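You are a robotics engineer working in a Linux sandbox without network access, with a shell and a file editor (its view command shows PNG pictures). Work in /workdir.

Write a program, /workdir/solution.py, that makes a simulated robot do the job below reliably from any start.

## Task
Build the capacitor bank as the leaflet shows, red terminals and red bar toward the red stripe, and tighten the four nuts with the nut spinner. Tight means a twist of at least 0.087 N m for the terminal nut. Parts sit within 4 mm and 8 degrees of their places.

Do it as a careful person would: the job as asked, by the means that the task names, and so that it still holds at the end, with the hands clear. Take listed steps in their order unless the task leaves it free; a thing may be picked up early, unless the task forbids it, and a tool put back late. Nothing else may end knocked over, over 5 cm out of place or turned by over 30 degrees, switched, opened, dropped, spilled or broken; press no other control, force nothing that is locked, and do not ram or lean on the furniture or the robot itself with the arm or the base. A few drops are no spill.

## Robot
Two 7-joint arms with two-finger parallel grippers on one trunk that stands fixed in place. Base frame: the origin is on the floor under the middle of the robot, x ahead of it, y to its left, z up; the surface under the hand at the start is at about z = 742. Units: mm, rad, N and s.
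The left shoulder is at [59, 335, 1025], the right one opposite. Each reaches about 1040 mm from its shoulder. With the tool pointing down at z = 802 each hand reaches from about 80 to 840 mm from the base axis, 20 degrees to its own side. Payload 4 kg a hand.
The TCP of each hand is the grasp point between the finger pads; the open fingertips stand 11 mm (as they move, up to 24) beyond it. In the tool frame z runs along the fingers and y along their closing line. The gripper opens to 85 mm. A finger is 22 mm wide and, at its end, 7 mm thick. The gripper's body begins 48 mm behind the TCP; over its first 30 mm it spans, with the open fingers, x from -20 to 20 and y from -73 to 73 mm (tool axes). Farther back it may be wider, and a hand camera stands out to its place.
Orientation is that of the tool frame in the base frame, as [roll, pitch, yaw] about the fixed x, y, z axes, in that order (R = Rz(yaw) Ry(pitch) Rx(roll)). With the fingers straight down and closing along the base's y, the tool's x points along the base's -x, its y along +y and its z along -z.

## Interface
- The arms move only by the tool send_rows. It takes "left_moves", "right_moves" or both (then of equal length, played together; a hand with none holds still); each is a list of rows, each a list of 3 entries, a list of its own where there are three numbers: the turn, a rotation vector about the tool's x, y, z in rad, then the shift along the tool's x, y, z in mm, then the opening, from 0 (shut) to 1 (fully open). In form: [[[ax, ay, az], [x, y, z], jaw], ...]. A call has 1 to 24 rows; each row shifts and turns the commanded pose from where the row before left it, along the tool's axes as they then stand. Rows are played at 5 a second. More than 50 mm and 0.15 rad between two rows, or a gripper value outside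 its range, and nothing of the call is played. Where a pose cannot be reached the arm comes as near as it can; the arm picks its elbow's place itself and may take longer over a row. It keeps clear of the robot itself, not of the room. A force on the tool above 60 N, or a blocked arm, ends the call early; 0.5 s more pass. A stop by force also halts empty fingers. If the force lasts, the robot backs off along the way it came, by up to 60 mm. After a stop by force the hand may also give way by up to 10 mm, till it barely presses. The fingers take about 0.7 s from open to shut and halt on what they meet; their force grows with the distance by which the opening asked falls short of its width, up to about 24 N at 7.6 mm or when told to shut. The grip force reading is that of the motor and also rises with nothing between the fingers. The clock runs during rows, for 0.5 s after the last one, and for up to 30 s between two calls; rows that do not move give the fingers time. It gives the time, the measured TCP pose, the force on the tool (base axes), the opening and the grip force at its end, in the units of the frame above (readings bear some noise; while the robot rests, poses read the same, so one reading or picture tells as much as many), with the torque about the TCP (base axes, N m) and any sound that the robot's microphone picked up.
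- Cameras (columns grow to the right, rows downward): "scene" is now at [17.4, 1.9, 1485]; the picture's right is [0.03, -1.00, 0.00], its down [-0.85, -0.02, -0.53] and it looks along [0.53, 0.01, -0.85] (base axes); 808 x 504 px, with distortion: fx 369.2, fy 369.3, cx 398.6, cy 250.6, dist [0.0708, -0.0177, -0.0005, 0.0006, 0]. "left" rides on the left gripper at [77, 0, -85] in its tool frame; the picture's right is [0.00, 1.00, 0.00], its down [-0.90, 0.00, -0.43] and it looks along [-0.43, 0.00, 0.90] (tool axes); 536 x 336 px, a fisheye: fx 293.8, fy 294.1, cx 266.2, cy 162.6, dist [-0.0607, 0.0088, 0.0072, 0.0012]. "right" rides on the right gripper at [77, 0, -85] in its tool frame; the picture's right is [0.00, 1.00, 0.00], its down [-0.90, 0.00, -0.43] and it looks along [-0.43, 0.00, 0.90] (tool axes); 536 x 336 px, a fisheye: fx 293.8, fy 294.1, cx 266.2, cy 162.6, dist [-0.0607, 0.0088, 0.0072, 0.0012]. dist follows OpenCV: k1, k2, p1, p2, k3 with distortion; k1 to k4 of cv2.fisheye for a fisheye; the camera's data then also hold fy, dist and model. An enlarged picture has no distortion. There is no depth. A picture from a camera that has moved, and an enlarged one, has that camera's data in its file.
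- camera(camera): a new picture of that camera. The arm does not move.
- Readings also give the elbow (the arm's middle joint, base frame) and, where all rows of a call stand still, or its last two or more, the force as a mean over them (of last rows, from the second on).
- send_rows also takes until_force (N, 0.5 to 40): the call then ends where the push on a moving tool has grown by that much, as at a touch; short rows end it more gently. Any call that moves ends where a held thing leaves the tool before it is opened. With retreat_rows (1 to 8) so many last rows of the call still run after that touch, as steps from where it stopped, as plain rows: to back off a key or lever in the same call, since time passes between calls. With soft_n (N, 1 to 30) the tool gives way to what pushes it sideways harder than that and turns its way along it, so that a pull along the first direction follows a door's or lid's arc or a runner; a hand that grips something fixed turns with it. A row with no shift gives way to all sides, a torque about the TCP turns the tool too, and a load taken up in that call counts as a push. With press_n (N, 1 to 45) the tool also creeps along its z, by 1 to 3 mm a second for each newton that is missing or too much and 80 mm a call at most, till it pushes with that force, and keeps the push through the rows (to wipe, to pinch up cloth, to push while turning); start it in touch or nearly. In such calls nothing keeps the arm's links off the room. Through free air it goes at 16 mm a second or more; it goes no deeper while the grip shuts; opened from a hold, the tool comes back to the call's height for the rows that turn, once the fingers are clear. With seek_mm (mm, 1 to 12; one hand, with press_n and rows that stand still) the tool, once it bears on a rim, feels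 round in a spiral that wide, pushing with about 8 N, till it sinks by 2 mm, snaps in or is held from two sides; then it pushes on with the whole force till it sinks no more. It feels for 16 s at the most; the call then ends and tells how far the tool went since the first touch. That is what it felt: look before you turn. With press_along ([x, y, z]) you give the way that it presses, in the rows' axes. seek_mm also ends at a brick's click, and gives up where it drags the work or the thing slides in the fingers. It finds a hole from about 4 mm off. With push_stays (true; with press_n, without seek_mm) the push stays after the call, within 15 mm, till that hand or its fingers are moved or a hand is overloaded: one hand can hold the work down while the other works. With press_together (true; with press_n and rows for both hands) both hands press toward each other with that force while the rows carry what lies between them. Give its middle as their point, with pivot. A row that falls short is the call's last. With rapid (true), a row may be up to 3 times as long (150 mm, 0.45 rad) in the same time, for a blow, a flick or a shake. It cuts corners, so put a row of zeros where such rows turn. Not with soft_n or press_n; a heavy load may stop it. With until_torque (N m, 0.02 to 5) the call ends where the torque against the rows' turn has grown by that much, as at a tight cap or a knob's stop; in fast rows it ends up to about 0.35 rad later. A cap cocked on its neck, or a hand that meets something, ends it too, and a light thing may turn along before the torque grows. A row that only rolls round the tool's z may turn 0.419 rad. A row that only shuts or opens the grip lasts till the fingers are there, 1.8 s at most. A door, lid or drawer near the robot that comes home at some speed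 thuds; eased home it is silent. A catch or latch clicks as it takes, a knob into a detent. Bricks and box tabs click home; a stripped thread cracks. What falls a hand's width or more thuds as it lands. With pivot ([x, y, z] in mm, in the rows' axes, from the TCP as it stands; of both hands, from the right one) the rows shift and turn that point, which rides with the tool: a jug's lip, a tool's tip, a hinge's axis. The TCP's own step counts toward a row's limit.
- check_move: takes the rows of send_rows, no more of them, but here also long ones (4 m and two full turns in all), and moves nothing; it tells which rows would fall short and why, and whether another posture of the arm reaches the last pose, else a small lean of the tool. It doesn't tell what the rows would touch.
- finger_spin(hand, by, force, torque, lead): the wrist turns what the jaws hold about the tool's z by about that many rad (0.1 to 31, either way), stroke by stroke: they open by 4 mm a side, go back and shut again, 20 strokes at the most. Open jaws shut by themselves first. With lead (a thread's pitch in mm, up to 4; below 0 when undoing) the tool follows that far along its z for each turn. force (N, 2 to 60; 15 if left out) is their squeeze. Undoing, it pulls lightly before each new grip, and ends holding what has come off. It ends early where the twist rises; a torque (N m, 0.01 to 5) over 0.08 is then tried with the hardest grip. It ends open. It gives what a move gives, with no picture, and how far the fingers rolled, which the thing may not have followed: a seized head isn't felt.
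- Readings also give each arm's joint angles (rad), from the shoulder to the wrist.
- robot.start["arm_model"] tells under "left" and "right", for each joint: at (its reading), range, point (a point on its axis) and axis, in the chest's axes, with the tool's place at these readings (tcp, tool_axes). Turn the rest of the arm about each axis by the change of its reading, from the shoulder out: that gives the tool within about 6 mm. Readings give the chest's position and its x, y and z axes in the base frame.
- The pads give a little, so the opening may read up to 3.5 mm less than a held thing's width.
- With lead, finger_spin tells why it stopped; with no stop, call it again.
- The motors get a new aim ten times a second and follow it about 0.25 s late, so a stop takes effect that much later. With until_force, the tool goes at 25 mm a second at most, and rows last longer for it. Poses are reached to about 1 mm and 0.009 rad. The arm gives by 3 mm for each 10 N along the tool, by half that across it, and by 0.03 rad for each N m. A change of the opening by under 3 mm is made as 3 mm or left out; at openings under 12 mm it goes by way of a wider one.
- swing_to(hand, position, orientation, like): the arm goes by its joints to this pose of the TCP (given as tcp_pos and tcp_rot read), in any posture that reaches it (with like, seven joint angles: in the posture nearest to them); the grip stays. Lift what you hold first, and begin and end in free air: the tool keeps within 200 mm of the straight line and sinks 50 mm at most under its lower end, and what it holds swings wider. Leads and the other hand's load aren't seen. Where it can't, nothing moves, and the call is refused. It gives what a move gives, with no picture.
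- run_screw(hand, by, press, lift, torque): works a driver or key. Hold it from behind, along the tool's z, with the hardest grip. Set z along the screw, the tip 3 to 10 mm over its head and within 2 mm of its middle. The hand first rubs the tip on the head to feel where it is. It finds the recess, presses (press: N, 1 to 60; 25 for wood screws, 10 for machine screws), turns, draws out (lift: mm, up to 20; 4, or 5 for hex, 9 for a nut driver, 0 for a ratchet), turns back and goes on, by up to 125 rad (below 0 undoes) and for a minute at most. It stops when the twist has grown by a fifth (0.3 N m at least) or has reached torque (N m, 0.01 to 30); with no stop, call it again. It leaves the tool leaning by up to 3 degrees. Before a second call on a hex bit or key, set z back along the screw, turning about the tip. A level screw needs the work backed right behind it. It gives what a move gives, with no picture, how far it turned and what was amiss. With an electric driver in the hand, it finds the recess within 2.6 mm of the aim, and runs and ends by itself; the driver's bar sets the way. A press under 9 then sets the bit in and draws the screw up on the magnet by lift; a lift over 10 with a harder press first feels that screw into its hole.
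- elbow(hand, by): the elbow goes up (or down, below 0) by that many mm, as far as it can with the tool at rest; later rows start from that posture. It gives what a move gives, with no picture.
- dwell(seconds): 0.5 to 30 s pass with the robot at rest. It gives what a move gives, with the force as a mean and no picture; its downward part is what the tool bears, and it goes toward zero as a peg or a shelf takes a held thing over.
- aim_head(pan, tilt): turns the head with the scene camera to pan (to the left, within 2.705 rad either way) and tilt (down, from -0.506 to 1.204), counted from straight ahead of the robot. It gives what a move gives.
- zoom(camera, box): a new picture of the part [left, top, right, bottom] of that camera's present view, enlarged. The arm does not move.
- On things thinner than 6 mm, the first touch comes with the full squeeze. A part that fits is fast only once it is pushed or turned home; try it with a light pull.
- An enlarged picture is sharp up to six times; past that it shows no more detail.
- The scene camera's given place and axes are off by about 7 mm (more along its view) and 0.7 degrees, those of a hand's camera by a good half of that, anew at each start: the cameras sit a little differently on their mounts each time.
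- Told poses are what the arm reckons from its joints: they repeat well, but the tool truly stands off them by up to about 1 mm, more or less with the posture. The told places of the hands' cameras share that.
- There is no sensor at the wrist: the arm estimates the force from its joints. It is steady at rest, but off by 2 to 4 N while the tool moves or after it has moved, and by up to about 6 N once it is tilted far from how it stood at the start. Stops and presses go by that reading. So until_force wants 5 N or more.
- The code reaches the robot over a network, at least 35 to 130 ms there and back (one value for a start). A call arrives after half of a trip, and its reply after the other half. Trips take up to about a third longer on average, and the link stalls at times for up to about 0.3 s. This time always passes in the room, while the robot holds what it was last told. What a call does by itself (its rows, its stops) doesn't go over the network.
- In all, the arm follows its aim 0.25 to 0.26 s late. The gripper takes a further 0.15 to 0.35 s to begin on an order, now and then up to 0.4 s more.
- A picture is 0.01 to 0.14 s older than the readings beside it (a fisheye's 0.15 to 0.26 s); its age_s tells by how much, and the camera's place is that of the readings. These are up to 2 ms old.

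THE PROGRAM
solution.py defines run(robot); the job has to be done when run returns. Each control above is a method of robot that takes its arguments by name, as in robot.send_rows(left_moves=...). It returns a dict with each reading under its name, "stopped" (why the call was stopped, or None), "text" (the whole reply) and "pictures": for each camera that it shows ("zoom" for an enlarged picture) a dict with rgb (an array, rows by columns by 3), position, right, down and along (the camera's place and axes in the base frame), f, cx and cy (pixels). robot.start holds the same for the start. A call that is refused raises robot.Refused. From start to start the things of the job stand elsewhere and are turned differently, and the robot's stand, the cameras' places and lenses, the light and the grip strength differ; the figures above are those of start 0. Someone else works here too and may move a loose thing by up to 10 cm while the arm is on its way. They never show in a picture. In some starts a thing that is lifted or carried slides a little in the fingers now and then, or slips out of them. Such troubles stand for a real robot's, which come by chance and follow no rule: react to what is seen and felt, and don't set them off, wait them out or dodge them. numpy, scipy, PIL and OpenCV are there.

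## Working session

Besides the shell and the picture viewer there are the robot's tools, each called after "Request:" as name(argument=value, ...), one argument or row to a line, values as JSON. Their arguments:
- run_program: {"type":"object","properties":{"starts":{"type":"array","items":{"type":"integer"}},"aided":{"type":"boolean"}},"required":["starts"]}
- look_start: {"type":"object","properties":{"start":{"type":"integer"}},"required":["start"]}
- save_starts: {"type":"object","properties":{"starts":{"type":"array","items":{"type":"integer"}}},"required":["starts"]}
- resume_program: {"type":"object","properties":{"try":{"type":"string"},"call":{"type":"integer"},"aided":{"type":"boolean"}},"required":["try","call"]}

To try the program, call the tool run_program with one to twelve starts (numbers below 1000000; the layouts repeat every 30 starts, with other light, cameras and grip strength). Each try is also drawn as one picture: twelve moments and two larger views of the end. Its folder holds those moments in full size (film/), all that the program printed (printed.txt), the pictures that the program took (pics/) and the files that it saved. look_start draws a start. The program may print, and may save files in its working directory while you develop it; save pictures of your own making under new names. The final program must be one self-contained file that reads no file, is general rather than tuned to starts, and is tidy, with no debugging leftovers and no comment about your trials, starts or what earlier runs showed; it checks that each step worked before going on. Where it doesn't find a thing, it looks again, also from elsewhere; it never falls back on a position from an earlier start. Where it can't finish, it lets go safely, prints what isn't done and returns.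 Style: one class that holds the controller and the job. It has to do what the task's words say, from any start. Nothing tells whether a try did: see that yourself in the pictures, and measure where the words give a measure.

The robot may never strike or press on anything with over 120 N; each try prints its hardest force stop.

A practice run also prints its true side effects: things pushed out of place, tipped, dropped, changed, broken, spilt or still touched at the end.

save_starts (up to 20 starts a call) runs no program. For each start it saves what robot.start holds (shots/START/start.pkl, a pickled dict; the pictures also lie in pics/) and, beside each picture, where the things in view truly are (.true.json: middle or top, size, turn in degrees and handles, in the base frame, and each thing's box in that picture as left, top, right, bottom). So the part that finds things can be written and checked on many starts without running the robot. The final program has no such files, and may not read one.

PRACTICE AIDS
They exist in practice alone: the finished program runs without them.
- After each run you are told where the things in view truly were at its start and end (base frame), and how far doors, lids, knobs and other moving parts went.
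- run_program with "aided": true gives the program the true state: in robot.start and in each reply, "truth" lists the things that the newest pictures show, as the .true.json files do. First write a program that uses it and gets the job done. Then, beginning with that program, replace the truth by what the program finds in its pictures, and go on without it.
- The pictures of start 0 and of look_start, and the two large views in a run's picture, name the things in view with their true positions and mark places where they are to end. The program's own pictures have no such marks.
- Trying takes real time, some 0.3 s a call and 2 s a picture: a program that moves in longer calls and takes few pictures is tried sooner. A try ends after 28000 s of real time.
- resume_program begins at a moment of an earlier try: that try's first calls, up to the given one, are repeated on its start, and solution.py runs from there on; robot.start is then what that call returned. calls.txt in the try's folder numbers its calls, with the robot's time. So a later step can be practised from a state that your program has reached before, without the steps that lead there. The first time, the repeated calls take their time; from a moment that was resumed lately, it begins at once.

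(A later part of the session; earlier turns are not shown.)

View /tmp/r.png

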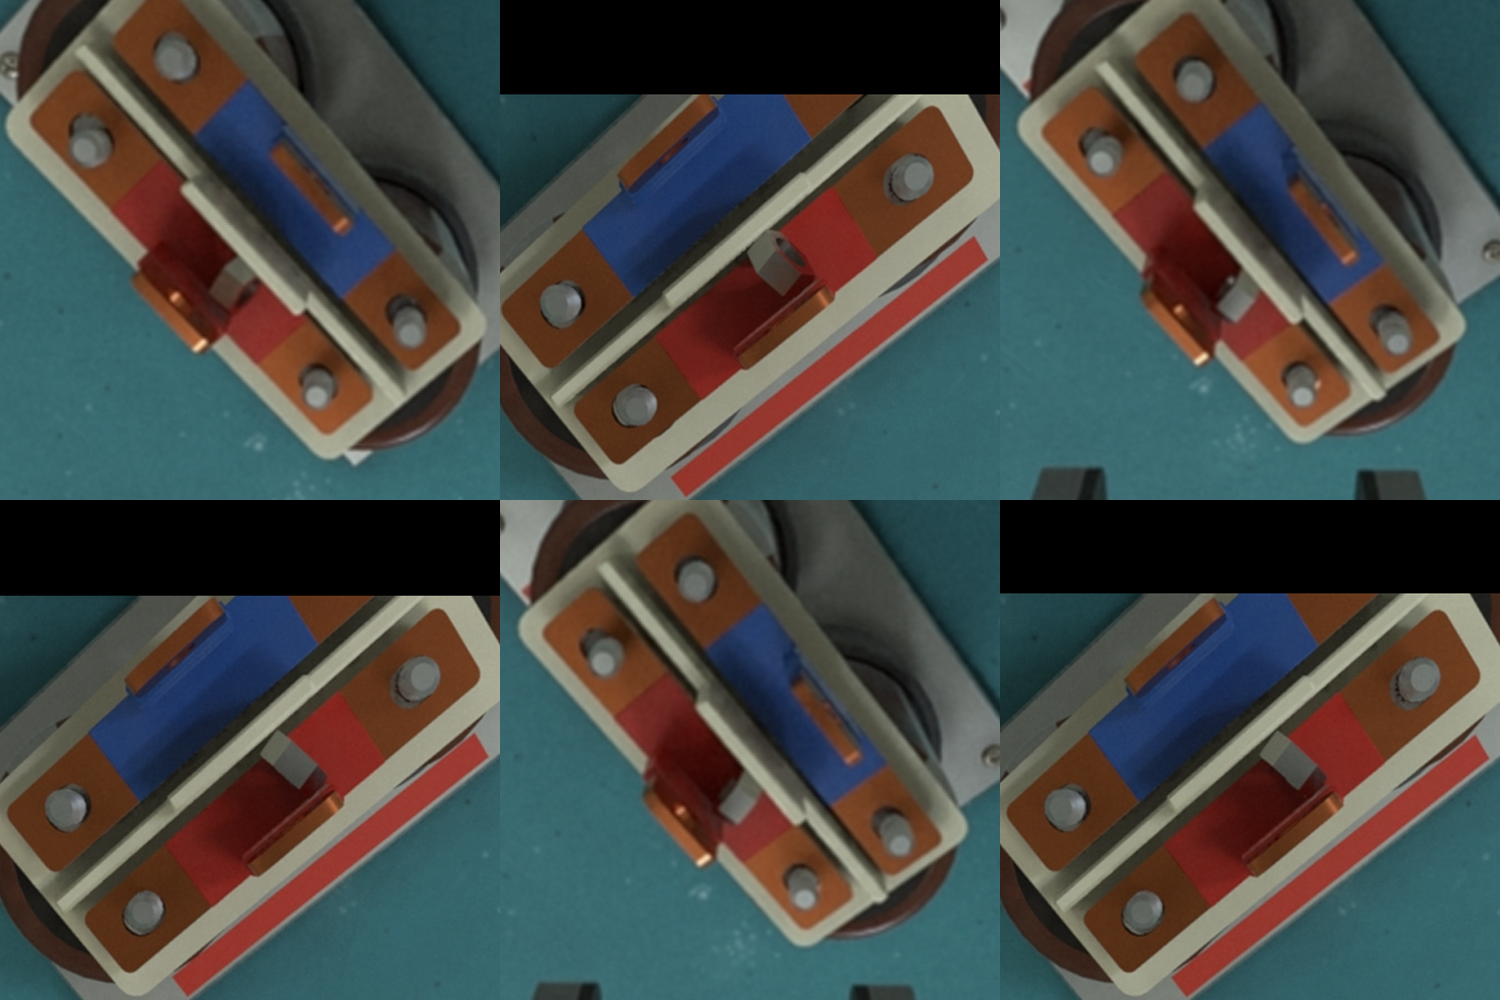

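```bash
cd /workdir && grep -H "nut . has slipped" runs/02[2-8]*/printed.txt | cut -c1-110; echo; for s in 17 19 22 23 25 26; do echo == $s; grep -B4 -A8 ">>> Trouble" runs/028_start$s/log.txt | cut -c1-200; done
```

```text
runs/024_start181/printed.txt:[365] Trouble: the nut 3 has slipped out of the left hand
runs/024_start187/printed.txt:[388] Trouble: the nut 3 has slipped out of the left hand
runs/026_start183/printed.txt:[382] Trouble: the nut 3 has slipped out of the left hand
runs/026_start187/printed.txt:[522] Trouble: the nut 4 has slipped out of the right hand
runs/026_start192/printed.txt:[280] Trouble: the nut 1 has slipped out of the left hand
runs/026_start192/printed.txt:[367] Trouble: the nut 2 has slipped out of the left hand
runs/026_start192/printed.txt:[457] Trouble: the nut 3 has slipped out of the left hand
runs/026_start192/printed.txt:[538] Trouble: the nut 4 has slipped out of the left hand
runs/026_start193/printed.txt:[288] Trouble: the nut 1 has slipped out of the left hand
runs/026_start193/printed.txt:[373] Trouble: the nut 2 has slipped out of the left hand
runs/026_start193/printed.txt:[460] Trouble: the nut 3 has slipped out of the left hand
runs/026_start193/printed.txt:[496] Trouble: the nut 3 has slipped out of the left hand
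runs/026_start194/printed.txt:[291] Trouble: the nut 1 has slipped out of the left hand
runs/026_start194/printed.txt:[375] Trouble: the nut 2 has slipped out of the left hand
runs/026_start194/printed.txt:[459] Trouble: the nut 3 has slipped out of the left hand
runs/026_start210/printed.txt:[412] Trouble: the nut 3 has slipped out of the left hand
runs/026_start215/printed.txt:[335] Trouble: the nut 2 has slipped out of the left hand
runs/027_start242/printed.txt:[307] EXC RuntimeError('the nut 1 has slipped out of the left hand')
runs/027_start244/printed.txt:[271] Trouble: the nut 1 has slipped out of the left hand
runs/027_start244/printed.txt:[314] Trouble: the nut 2 has slipped out of the left hand
runs/027_start244/printed.txt:[481] Trouble: the nut 3 has slipped out of the left hand
runs/027_start244/printed.txt:[599] Trouble: the nut 4 has slipped out of the left hand
runs/027_start244/printed.txt:[685] Trouble: the nut 4 has slipped out of the left hand
runs/027_start245/printed.txt:[274] Trouble: the nut 1 has slipped out of the left hand
runs/027_start245/printed.txt:[352] Trouble: the nut 1 has slipped out of the left hand
runs/027_start245/printed.txt:[479] Trouble: the nut 2 has slipped out of the left hand
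runs/027_start245/printed.txt:[543] Trouble: the nut 2 has slipped out of the right hand
runs/027_start246/printed.txt:[267] Trouble: the nut 1 has slipped out of the left hand
runs/027_start246/printed.txt:[315] Trouble: the nut 1 has slipped out of the left hand
runs/027_start246/printed.txt:[418] Trouble: the nut 2 has slipped out of the left hand
runs/027_start246/printed.txt:[546] Trouble: the nut 2 has slipped out of the left hand
runs/027_start246/printed.txt:[607] Trouble: the nut 2 has slipped out of the left hand
runs/027_start246/printed.txt:[1048] Trouble: the nut 4 has slipped out of the left hand
runs/027_start247/printed.txt:[286] Trouble: the nut 1 has slipped out of the left hand
runs/027_start247/printed.txt:[340] Trouble: the nut 1 has slipped out of the left hand
runs/027_start247/printed.txt:[379] Trouble: the nut 2 has slipped out of the left hand
runs/027_start247/printed.txt:[424] Trouble: the nut 2 has slipped out of the left hand
runs/027_start247/printed.txt:[462] Trouble: the nut 3 has slipped out of the right hand
runs/027_start247/printed.txt:[520] Trouble: the nut 3 has slipped out of the right hand
runs/027_start247/printed.txt:[593] Trouble: the nut 4 has slipped out of the left hand
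runs/027_start247/printed.txt:[636] Trouble: the nut 4 has slipped out of the right hand
runs/027_start248/printed.txt:[266] Trouble: the nut 1 has slipped out of the left hand
runs/027_start248/printed.txt:[321] Trouble: the nut 1 has slipped out of the left hand
runs/027_start248/printed.txt:[419] Trouble: the nut 2 has slipped out of the left hand
runs/027_start248/printed.txt:[538] Trouble: the nut 2 has slipped out of the left hand
runs/027_start248/printed.txt:[655] Trouble: the nut 3 has slipped out of the left hand
runs/027_start251/printed.txt:[272] Trouble: the nut 1 has slipped out of the left hand
runs/027_start251/printed.txt:[315] Trouble: the nut 1 has slipped out of the left hand
runs/027_start251/printed.txt:[404] Trouble: the nut 2 has slipped out of the left hand
runs/027_start251/printed.txt:[450] Trouble: the nut 2 has slipped out of the left hand
runs/027_start251/printed.txt:[570] Trouble: the nut 3 has slipped out of the left hand
runs/027_start251/printed.txt:[616] Trouble: the nut 3 has slipped out of the left hand
runs/027_start251/printed.txt:[696] Trouble: the nut 4 has slipped out of the left hand
runs/027_start251/printed.txt:[742] Trouble: the nut 4 has slipped out of the right hand
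runs/028_start21/printed.txt:[264] Trouble: the nut 1 has slipped out of the left hand
runs/028_start26/printed.txt:[311] Trouble: the nut 2 has slipped out of the left hand

== 17
   [844] fit spinner q=0.89 (540.3 -73.3 1047.1 | 49.7 89.6 -31.1) d=(0.0 0.1 -0.3 | 0.0 -0.2 0.2) 
[844 t1436 r3278] check_hold right -> (0.4 1.0 47.5 | -131.4 -89.8 -138.5) [ -0.07   0.66 181.78]
[846 t1440 r3286] approach right (539.7 -73.9 1025.0 | -180.0 0.0 -171.0) 6 3 -> 15.30 F [-0.6, -0.8, -3.2] w 28.9
   [847] feel_length [  0.37   0.73 181.77] -> [ -0.07   0.66 181.99]
>>> Trouble: the right hand did not arrive (out of reach)
[850 t1460 r3325] clear_hands -> None
   [854] candidates plate at [535. -88.]: 0.75(532,-85,740|156) 0.62(518,-127,740|160) 
   [854] fit plate q=0.92 (536.6 -87.2 740.7 | 0.0 0.0 161.1) d=(-1.0 -1.4 0.0 | 0.0 0.0 -0.3) 
   [854] fit plate q=0.93 (536.6 -87.2 740.7 | 0.0 0.0 161.1) d=(-4.9 0.0 0.0 | 0.0 0.0 5.1) 
[854 t1468 r3342] sight left plate [535.15 -88.18 740.72] -> True
[854 t1468 r3342] take_spinner -> right
   [862] fit spinner q=0.89 (541.0 -72.0 1047.3 | 38.1 89.6 -43.1) d=(0.0 0.1 0.3 | 0.0 -0.1 -0.0) 
[862 t1497 r3396] check_hold right -> (0.3 0.8 47.7 | -149.4 -89.7 -120.6) [ -0.01   0.23 181.99]
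== 19
[1085 t1784 r4493] grip left 50 -> 50.00 F [-1.2, 1.1, 2.5] w 50.0
[1086 t1785 r4495] hand_over right grasp (410.0 -80.0 1030.0 | -80.0 90.0 0.0) -> None
   [1092] send_rows {} => ['stopped in row 4 (right hand): the held thing left the tool'] lay_spinner_back/give_spinner_back/put_down/move
[1093 t1805 r4528] grip right 37.20 -> 36.80 F [0.1, -1.3, 0.2] w 36.8
>>> Trouble: the spinner has slipped out of the right hand
[1096 t1815 r4540] clear_hands -> None
   [1100] candidates plate at [410. -21.]: 0.78(410,-23,741|92) 0.63(374,-47,741|132) 
   [1100] fit plate q=0.97 (410.9 -21.4 741.2 | 0.0 0.0 90.6) d=(-1.0 -1.3 0.0 | 0.0 0.0 -0.6) 
[1100 t1822 r4551] sight left plate [409.64 -20.52 741.17] -> True
   [1106] candidates spinner at [ 341. -305.]: 0.96(340,-307,754|4) 0.64(250,-307,754|-180) 
   [1106] fit spinner q=0.90 (341.0 -304.5 754.8 | 0.0 2.2 3.6) d=(-0.1 0.1 -0.0 | 0.0 0.0 -0.2) 
   [1106] fit spinner q=0.90 (341.0 -304.5 754.8 | 0.0 2.2 3.6) d=(1.1 3.0 0.0 | 0.0 0.0 -0.4) 
   [1106] fit spinner q=0.26 (246.6 -307.2 754.8 | 0.0 2.2 179.6) d=(3.5 -0.3 0.1 | 0.0 0.0 -0.4) 
== 22
== 23
[117 t221 r350] check_hold left -> (-0.2 -0.2 76.2 | -179.9 0.0 -0.2)
[117 t221 r350] pick capacitor 2 <left (0.0 0.0 74.8 | 180.0 0.0 0.0) -> (364.9 -157.0 820.5 | -180.0 0.0 -128.3)> -> None
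   [118] send_rows {} => ['heard: thud', 'stopped in row 6 (left hand): the held thing left the tool'] install/aim/sees/travel
[119 t225 r357] grip left 59.90 -> 60.80 F [-0.6, 1.5, 1.2] w 60.8
>>> Trouble: the capacitor 2 has slipped out of the left hand
[122 t230 r365] clear_hands -> None
   [126] candidates plate at [ 384. -133.]: 1.02(385,-133,740|-128) 0.72(405,-103,740|-128) 0.70(363,-161,740|-132) 
   [126] fit plate q=0.99 (384.1 -132.5 740.6 | 0.0 0.0 -128.4) d=(-0.1 -0.1 0.0 | 0.0 0.0 -0.1) 
[126 t236 r379] sight left plate [ 384.11 -132.67  740.63] -> True
   [130] candidates capacitor at [453. 178.]: 0.93(461,232,740|76) 
   [130] fit capacitor q=0.00 (452.6 177.9 740.6 | 0.0 0.0 58.2) d=(0.3 0.4 0.0 | 0.0 0.0 0.3) 
   [130] fit capacitor q=0.96 (462.3 233.0 740.6 | 0.0 0.0 73.5) d=(0.6 -0.4 0.0 | 0.0 0.0 -2.5) 
[130 t242 r390] sight left capacitor 2 [452.77 177.5  740.63] -> True
== 25
   [179] fit red bar q=0.73 (255.8 -133.3 742.0 | 0.0 0.0 89.9) d=(1.2 -0.3 0.0 | 0.0 0.0 -0.0) 
[184 t304 r599] approach left (261.0 -133.3 778.8 | -180.0 0.0 -90.1) -> -0.38 F [1.7, -0.9, -0.4] w 16.0
[186 t307 r605] grip left 0 -> 2.30 F [2.3, -0.8, 1.3] w 2.3
[188 t310 r612] grip left 12.30 -> 12.20 F [1.8, -0.2, -0.3] w 12.2
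>>> Trouble: the red bar has slipped out of the left hand
[191 t322 r634] clear_hands -> None
   [195] candidates plate at [420.  -5.]: 
   [195] fit plate q=0.98 (420.8 -4.7 741.2 | 0.0 0.0 -97.1) d=(-0.5 0.3 0.0 | 0.0 0.0 0.0) 
[195 t328 r648] sight left plate [420.43  -5.19 741.18] -> True
   [199] candidates red bar at [ 255. -134.]: 0.84(254,-134,741|92) 
   [199] fit red bar q=1.00 (256.0 -134.6 741.2 | 0.0 0.0 91.4) d=(-0.9 -0.6 0.0 | 0.0 0.0 1.8) 
[199 t333 r658] sight left red bar [ 255.44 -133.74  741.18] -> True
[199 t333 r658] plan red bar -> [0.55, <left (-0.0 -5.2 36.8 | 180.0 0.0 180.0) -> (405.2 -3.2 868.3 | -180.0 0.0 83.5)>]
== 26
[304 t508 r993] approach left (524.4 -43.2 783.1 | 180.0 0.0 51.2) -> 0.02 F [1.2, -0.1, 1.2] w 18.0
[309 t512 r1000] grip left 0 -> 10.10 F [0.7, -1.5, 2.2] w 10.1
   [310] send_rows {} => ['stopped in row 2 (left hand): the held thing left the tool'] start_nut/fetch/pick/move
[311 t515 r1004] grip left 20 -> 20.20 F [2.2, -0.4, -2.1] w 20.2
>>> Trouble: the nut 2 has slipped out of the left hand
[314 t522 r1014] clear_hands -> None
   [318] candidates plate at [368. -52.]: 0.79(351,-63,742|-52) 0.64(383,-43,742|-43) 0.62(361,-107,742|-140) 
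   [318] fit plate q=0.96 (368.1 -52.2 742.0 | 0.0 0.0 -52.8) d=(-0.0 0.2 0.0 | 0.0 0.0 -0.3) 
[318 t528 r1025] sight left plate [368.05 -52.31 742.03] -> True
   [324] candidates spinner at [ 430. -246.]: 1.01(425,-245,754|19) 0.61(339,-271,754|-164) 
   [324] fit spinner q=0.91 (426.2 -245.3 755.3 | 0.0 2.2 19.0) d=(-3.3 2.0 -0.1 | 0.0 0.0 -1.0) 
   [324] fit spinner q=0.91 (426.1 -245.2 754.9 | 0.0 2.2 19.0) d=(1.0 -0.6 0.0 | 0.0 0.0 -1.0) 
   [324] fit spinner q=0.36 (338.3 -272.8 754.9 | 0.0 2.2 -164.0) d=(1.2 1.6 0.0 | -0.0 0.0 0.0) 
```

```bash
cd /workdir && cp src/main.py dev/main_v8.py && cat dev/hook.py dev/x14.py dev/x7.py; grep -B6 -A3 ">>> Trouble: the nut 3 has slipped" runs/026_start210/log.txt | cut -c1-200; grep "fit plate" runs/026_start210/log.txt | tail -1
```

```text
import pickle,time,traceback,os,glob,sys,builtins
np.set_printoptions(precision=2,suppress=True,linewidth=220)
T0=real();LIMIT=7800
import warnings;warnings.simplefilter('ignore')
LOG=open('log.txt','a');SPY=None
def log(*a): builtins.print(*a,file=LOG,flush=True)
def print(*a,**k): log('>>>',*a);builtins.print(f'[{SPY.n}]',*[str(x)[:150] for x in a])
def said(r): return [l.replace('; the commanded pose is now the measured one','')[:200] for l in r['text'].split('\n') if l and not l.startswith(('left','right','t:','chest','head','truth'))]
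class Spy:
    def __init__(s,r,n=0):
        global SPY
        s._r=r;s.start=s.last=r.start;s.Refused=r.Refused;s.n=n;s.t=r.start['t'];SPY=s;s.truth=[]
    def __getattr__(s,k):
        f=getattr(s._r,k)
        def g(**a):
            if real()-T0>LIMIT: raise SystemError('real-time limit of the trial')
            r=f(**a);s.last=r;s.n+=1;s.t=r.get('t',s.t)
            t=r.get('truth')
            if t: s.truth=t.get('things',[]) if isinstance(t,dict) else t
            if (r.get('stopped') and 'until_force' not in a and 'until_torque' not in a) or 'seek_mm' in a or 'heard' in r['text'] or 'left the tool' in r['text']:
                log(f'   [{s.n}] {k}',{x:y for x,y in a.items() if x in('seek_mm','press_n','until_force','until_torque')},'=>',said(r),stack())
            return r
        return g
def stack(): return '/'.join(f.name for f in traceback.extract_stack() if hasattr(Builder,f.name) and f.name not in('work','attempt','call','play','follow'))
def P6(T): return '(%.1f %.1f %.1f | %.1f %.1f %.1f)'%(*T[:3,3],*np.degrees(Rotation.from_matrix(T[:3,:3]).as_euler('xyz')))
def show(v): return np.clip(v['rgb'][...,::-1]*100,0,255).astype(np.uint8)
def overlay(v,kind,pose,blockers=(),sc=2):
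    P,px,n,c=find_edges(v,kind,pose,0.7,list(blockers))
    im=cv2.resize(show(v),None,fx=sc,fy=sc,interpolation=cv2.INTER_CUBIC)
    u=project(v,place(pose,P));m=abs(((u-px)*n).sum(1))
    for a,cc,mm in zip(u,c,m): cv2.circle(im,tuple(int(x) for x in np.round((a+.5)*sc-.5)),2,(0,255,0) if cc>.3 and mm<.45 else (255,0,255),-1)
    return cv2.resize(im,None,fx=1/sc,fy=1/sc,interpolation=cv2.INTER_AREA)
def slim(v): return {k:(x.astype(np.float16) if k=='rgb' else x) for k,x in v.items() if k not in('maps','smooth')}
def fat(v):
    v=dict(v);v['rgb']=v['rgb'].astype(np.float32);v['maps']=colour_maps(v['rgb']);v['smooth']=cv2.GaussianBlur(v['rgb'],(0,0),.8);return v
TN={'capacitor clamp plate':'plate','brown stud capacitor':'capacitor','cream insulating barrier':'barrier','red bus bar':'red bar','blue bus bar':'blue bar','wooden peg holder':'holder','nut spinner':'spinner','terminal nut':'nut'}
def tstr(t): return '%s(%d,%d,%d|%d,%d)'%(TN[t['name']],*t['centre'],t.get('yaw',0),t.get('tilt',0))
def near(kind,P):
    c=[t for t in SPY.truth if TN.get(t['name'])==kind and 'centre' in t]
    return 'T:'+tstr(min(c,key=lambda t:norm(np.array(t['centre'])-P))) if c else ''
def tr(*kinds): return ' '.join(tstr(t) for t in SPY.truth if t['name'] in TN and 'centre' in t and (not kinds or TN[t['name']] in kinds))
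_locate=locate;BEST={}
def locate(views,kind,guess,spread,wide,axes,blockers=()):
    r=_locate(views,kind,guess,spread,wide,axes,blockers);n=SPY.n;tag=f'f{n:04d}_{kind.replace(" ","")}'
    log(f'   [{n}] fit {kind} q={r[1]:.2f} {P6(r[0])} d={P6(inv(guess)@r[0])}',near(kind,r[0][:3,3]))
    if r[1]>BEST.get(tag,-1):
        BEST[tag]=r[1];cv2.imwrite(tag+'.jpg',overlay(views[-1],kind,r[0],blockers))
        if r[1]<.8: pickle.dump(([slim(v) for v in views],kind,guess,spread,wide,axes,blockers,r),open(tag+'.pkl','wb'))
        elif os.path.exists(tag+'.pkl'): os.remove(tag+'.pkl')
    return r
_candidates=Builder.candidates
def candidates(self,hand,view,name,kind,position,span):
    r=_candidates(self,hand,view,name,kind,position,span);n=SPY.n
    log(f'   [{n}] candidates {kind} at {position[:2].round()}:',*['%.2f(%d,%d,%d|%d)'%(s,*P[:3,3],np.degrees(yaw_of(P))) for s,P in r],tr(kind_of(name)))
    if 'fallen' in kind or 'nut' in kind or not r:
        pickle.dump((slim(view),hand,name,position,span,self.level[hand],dict(self.things),list(self.mounted),SPY.truth),open(f'c{n:04d}.pkl','wb'));cv2.imwrite(f'c{n:04d}.jpg',show(view))
    return r
Builder.candidates=candidates
def d(x):
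    if isinstance(x,Way): return f'<{x.hand} {P6(x.grasp.frame)} -> {P6(x.goal)}>'
    if isinstance(x,list) and x and isinstance(x[0],Way): return f'{len(x)} ways'
    if isinstance(x,Grasp): return 'grasp'
    if callable(x): return x.__name__
    return P6(x) if isinstance(x,np.ndarray) and x.shape==(4,4) else '%.2f'%x if isinstance(x,float) else '['+', '.join(map(d,x))+']' if isinstance(x,(tuple,list)) else str(x)
def trace(name):
    f=getattr(Builder,name)
    def g(self,*a,**k):
        r=f(self,*a,**k);who=sys._getframe(1).f_code.co_name
        if (name,who) in(('approach','stroke'),('plan','relocate')): return r
        h=a[0] if a and isinstance(a[0],str) and a[0] in HANDS else None;more=[]
        if name in('approach','grip'): more=['F',self.readings[h+'_force'],'w',self.readings[h+'_width']]
        if name=='check_hold' and self.held[h].name=='spinner': more=[place(r,SPINNER_TIP)]
        if name=='calibrate': more=[P6(self.correction[h]),self.level[h]]
        if name=='survey': more=[' '.join('%s(%d,%d|%d)'%(n,*P[:2,3],np.degrees(yaw_of(P))) for n,P in self.things.items() if n not in self.mounted),'\n        truth',tr()]
        if name=='plan': a=a[:1]
        log(f'[{SPY.n} t{SPY.t:.0f} r{real()-T0:.0f}] {name}',*[d(x) for x in a if not isinstance(x,dict)],'->',d(r),*more)
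        return r
    setattr(Builder,name,g)
for _n in('survey','sight','examine','calibrate','plan','pick','approach','grip','check_hold','insert','confirm','put_down','relocate','take_spinner','give_spinner_back','hand_over','sees','clear_hands'):
    if hasattr(Builder,_n): trace(_n)
def mark(b,tag=''):
    b.call('dwell',seconds=.5)
    s={k:v for k,v in b.__dict__.items() if k not in('robot','readings')};s['held']={h:tuple(x) for h,x in b.held.items()}
    if s.get('overview'): s['overview']=slim(s['overview'])
    pickle.dump(s,open(f'state{SPY.n}.pkl','wb'));log(f'=== MARK {tag} call {SPY.n} t {SPY.t} r {real()-T0:.0f}')
def begin(robot,resume=None):
    if robot.start['t']<1: return Builder(Spy(robot))
    run_,n=resume
    b=Builder.__new__(Builder);b.__dict__.update(pickle.load(open(glob.glob(f'/workdir/runs/{run_}*/state{n}.pkl')[0],'rb')))
    b.held={h:Hold(*x) for h,x in b.held.items()}
    if b.overview: b.overview=fat(b.overview)
    b.__dict__.setdefault('idle_twists',{h:[] for h in HANDS});b.__dict__.setdefault('turned',Counter({n:2*np.pi for n in STUDS if n in b.mounted}))
    b.robot=Spy(robot,n);b.readings=robot.start;return b
def snap(b,cam,tag,point=None,radius=60):
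    v=b.look(cam,point,radius) if cam in HANDS else b.zoom('scene',point)
    cv2.imwrite(f's{SPY.n:04d}_{tag}.png',show(v));pickle.dump(slim(v),open(f's{SPY.n:04d}_{tag}.pkl','wb'));return v
def scenebox(b,P,w=70):
    u=project(b.overview,P);L=b.lens['scene'];c=(u-b.overview['centre'])/b.overview['f'];c=c*(1+.07*(c@c))*L['f']+[L['cx'],L['cy']]
    return [c[0]-w,c[1]-w*.62,c[0]+w,c[1]+w*.62]
def st(b,h,tag,ref=np.eye(4)):
    r=b.readings;log(f'[{SPY.n} t{SPY.t:.0f}] {tag}',P6(inv(ref)@b.tool(h)),'F',r[h+'_force'],'T',r[h+'_wrist_torque'],'w',r[h+'_width'],'q',r[h+'_joint angles'])
def ticket():
    for i in range(99):
        try: os.close(os.open(f'/workdir/dev/tickets/{i}',os.O_CREAT|os.O_EXCL));return i
        except FileExistsError: pass
_stroke=Builder.stroke
def tnut(b,nut):
    c=[t for t in SPY.truth if t['name']=='terminal nut' and 'centre' in t and norm(np.array(t['centre'][:2])-b.things[nut][:2,3])<12]
    k=[t for t in SPY.truth if TN.get(t['name'])=='capacitor' and c and norm(np.array(t['centre'][:2])-c[0]['centre'][:2])<16]
    return '%d/%d'%(c[0]['centre'][2],(c[0]['yaw']-k[0]['yaw']+180)%360-180) if k else '-'
RISE=[]
_rise=rise_between
def rise_between(before,after,middle):
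    points=middle+grid(range(-25,26),range(-25,26),[0])[None]
    seen=sample(before['smooth'],project(before,points))
    e=np.array([abs(sample(after['smooth'],project(after,points+(0,0,rise)))-seen).mean() for rise in range(14)])
    r=_rise(before,after,middle);RISE.append('R%d(%d/%d/%d)'%(r,*(1000*e[[0,4,10]])))
    if r>0 or SPY.n%7==0 or SAVE_ALL:
        a,b=show(before),show(after);H=min(len(a),len(b));cv2.imwrite(f'r{SPY.n:04d}_{r}.jpg',np.hstack([a[:H],b[:H]]))
        if r>0 or SAVE_ALL: pickle.dump((slim(before),slim(after),middle),open(f'r{SPY.n:04d}.pkl','wb'))
    return r
SAVE_ALL=False
def stroke(self,hand,nut,start):
    notes=[];play=self.play;r=None;tip=self.tip(hand);before=tnut(self,nut)
    def spy(h,poses,**o):
        notes.extend(RISE);RISE.clear()
        s=play(h,poses,**o);z=(place(self.tool(h),tip)-place(start,tip));z[2]=self.rim_height(h);who=[sys._getframe(k).f_code.co_name for k in(1,2)]
        if 'proves_tight' in who: notes.append('%.2f:%s'%(self.twist(h),tnut(self,nut)[4:]))
        elif who[0]=='draw_off': notes.append('up%.1f<%s>F%.0f'%(z[2],tnut(self,nut),self.readings[h+'_force'][2]))
        elif 'until_force' in o: notes.append('L(%.1f %.1f %.1f)'%(*z,))
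        elif 'until_torque' in o: notes.append('T(%.1f %.1f %.1f)%s%.2f'%(*z,'@%.2f!'%self.turn_from(h,start) if s else '',self.twist(h)))
        elif o: notes.append('U%.1f<%s>%.2f'%(z[2],tnut(self,nut)[4:],self.twist(h)))
        return s
    self.play=spy
    try: r=_stroke(self,hand,nut,start)
    finally:
        del self.play
        log(f'[{SPY.n} t{SPY.t:.0f} r{real()-T0:.0f}] stroke {nut}',before,*notes,'idle %.2f'%np.mean(self.idle_twists[hand]),tnut(self,nut),tr('plate'),'due%+d'%np.degrees(self.turned[nut]-THREAD),r,'TIGHT'*(nut in self.tight))
    return r
Builder.stroke=stroke
_feel=Builder.feel_length
def feel_length(self,hand):
    a=self.tip(hand);_feel(self,hand);log(f'   [{SPY.n}] feel_length',a,'->',self.tip(hand))
Builder.feel_length=feel_length
_attempt=Builder.attempt
def attempt(self,trials,step,*a):
    r=_attempt(self,trials,step,*a);mark(self,f'{step.__name__} {a} {r}');return r
Builder.attempt=attempt
for _n in('finds_on_bank','finds_on_peg','find_nut','relocate_nut','lay_aside'): trace(_n)
PLAN=[];FAR=590
_play=Builder.play
def play(self,hand,poses,**o):
    if hand in self.held and not o and PLAN and len(poses)>1 and norm((poses[-1]-self.tool(hand))[:3,3])>15:
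        for p in PLAN:
            if p[0]==self.held[hand].name and stack().endswith(p[1]):
                PLAN.remove(p);k=max(1,int(len(poses)*p[2]));_play(self,hand,poses[:k]);w=self.width(hand)
                log(f'[{SPY.n}] PROVOKE',p,P6(self.tool(hand)))
                self.robot.send_rows(**{hand+'_moves':[[[0,0,0],[0,0,0],(w+14)/85]]*4+[[[0,0,0],[0,0,0],0]]*4})
                return _play(self,hand,poses[k:] or poses[-1:])
    return _play(self,hand,poses,**o)
Builder.play=play
def on_edge(b,nut,rng,leaflet):
    hand,grasp,goal=b.fetch(nut,b.nut_ways(nut));log('FETCHED',hand,tr('nut'))
    b.survey(nut,'holder')
    if leaflet:
        L=b.things['leaflet'];spots=[place(flat(*L[:3,3],yaw_of(L)),(x,-16,0)) for x in range(-180,181,15)]
        spots=[s for s in spots if 420<bearing(hand,s)[0]<660 and SIDE[hand]*s[1]>-100]
    else: spots=[s for s in grid(range(440,680,20),range(-250,330,20),[TABLE]) if 430<bearing(hand,s)[0]<640 and SIDE[hand]*s[1]>-100]
    good=[]
    for s in rng.permutation(spots):
        yaw=bearing(hand,s)[1]+rng.uniform(-.4,.4)
        T=downward(s[0],s[1],TABLE+15,yaw)@frame(turn=(0,1.2,0))@frame(-b.held[hand].frame[:3,3])
        P=place(T,np.vstack([solid_points(gripper_solids(30)),grid([-55,0,55],[-55,0,55],[-225,-250,-275,-300,-350])]))
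        if min(clearance(P,*o).min() for o in b.obstacles(nut))>4 and ease_of(hand,T)>0: good=[T];break
    if not good: log('no place');s=rng.permutation(spots)[0];T=downward(*s[:2],TABLE+170,bearing(hand,s)[1]);b.travel(hand,T);b.release(hand,12);return
    up=lifted(T,CRUISE-T[2,3])@frame((0,0,-40));D=up@frame(turn=(0,-1.2,0))
    b.travel(hand,D);b.move(hand,D);b.move(hand,up);b.move(hand,lifted(T,25));b.approach(hand,T);b.release(hand,12);b.move(hand,up);b.move(hand,D)
    log('PLACED',P6(T))
def run(robot):
    global LIMIT,FAR;LIMIT=3500
    sys.path.insert(0,'/workdir/dev');import lay
    t=robot.start['truth'];t=t.get('things',[]) if isinstance(t,dict) else t
    pl=lambda ts:np.array(next(x['centre'] for x in ts if 'plate' in x['name'])[:2])
    k=min(range(15),key=lambda s:norm(pl(lay.things(s))-pl(t)));rng=np.random.default_rng(k);log('layout',k)
    try:
        b=begin(robot)
        if not(b.attempt(4,b.prepare) and all(b.attempt(8,b.install,n) for n in CAPACITORS+('barrier',)+BARS)): return
        if k in(9,10):
            FAR=0
            print(b.attempt(4,b.start_nut,'nut 1') and b.attempt(4,b.tighten,'nut 1') and b.attempt(4,b.lay_spinner_back) and b.attempt(2,b.finish))
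        elif k<4:
            for i in range(12):
                try: on_edge(b,'nut 1',rng,i%2==k%2)
                except (RuntimeError,robot.Refused) as e: print('edge',e);b.clear_hands()
        else:
            W=['pick/move','sees/travel','sees/travel','sees/travel','start_nut/travel','start_nut/move']
            PLAN[:]=[(n,W[rng.integers(6)],round(rng.uniform(.2,1),2)) for n in STUDS for _ in range(2)];log(PLAN)
            print([b.attempt(6,b.start_nut,n) for n in STUDS])
    except Exception as e: log(traceback.format_exc());print('EXC',repr(e))
_attempt=Builder.attempt
def attempt(self,trials,step,*a):
    r=_attempt(self,trials,step,*a);mark(self,f'{step.__name__} {a} {r}');return r
Builder.attempt=attempt
def run(robot):
    try: begin(robot).work()
    except Exception as e: log(traceback.format_exc());print('EXC',repr(e))
   [405] fit stud q=0.95 (480.2 19.2 842.6 | 0.0 0.0 -27.1) d=(-0.1 0.2 0.0 | 0.0 0.0 0.0) 
[405 t610 r1175] sees left (479.5 17.5 867.7 | 180.0 0.0 -27.1) [stud] -> True
   [410] fit nut q=1.00 (480.0 19.3 867.9 | 0.1 0.2 -177.1) d=(0.6 -0.1 -0.2 | 0.1 0.2 0.1) T:nut(479,20,868|3,0)
[410 t615 r1187] check_hold left -> (-1.6 0.3 25.1 | 179.9 -0.1 149.9)
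   [411] send_rows {} => ['stopped in row 1 (left hand): the held thing left the tool'] start_nut/settle/move
[412 t617 r1192] grip left 20.00 -> 20.00 F [0.4, 1.5, -1.9] w 20.0
>>> Trouble: the nut 3 has slipped out of the left hand
[415 t627 r1205] clear_hands -> None
   [419] candidates plate at [458.  43.]: 0.76(448,32,741|-40) 0.60(402,34,741|52) 0.60(478,0,741|-116) plate(458,44,756|-27,0)
   [419] fit plate q=0.97 (457.9 43.1 741.6 | 0.0 0.0 -27.0) d=(0.1 -0.3 0.0 | 0.0 0.0 0.1) T:plate(458,44,756|-27,0)
   [702] fit plate q=0.96 (458.1 42.9 741.6 | 0.0 0.0 -26.9) d=(0.1 -0.1 0.0 | 0.0 0.0 -0.1) T:plate(458,44,756|-27,0)
```

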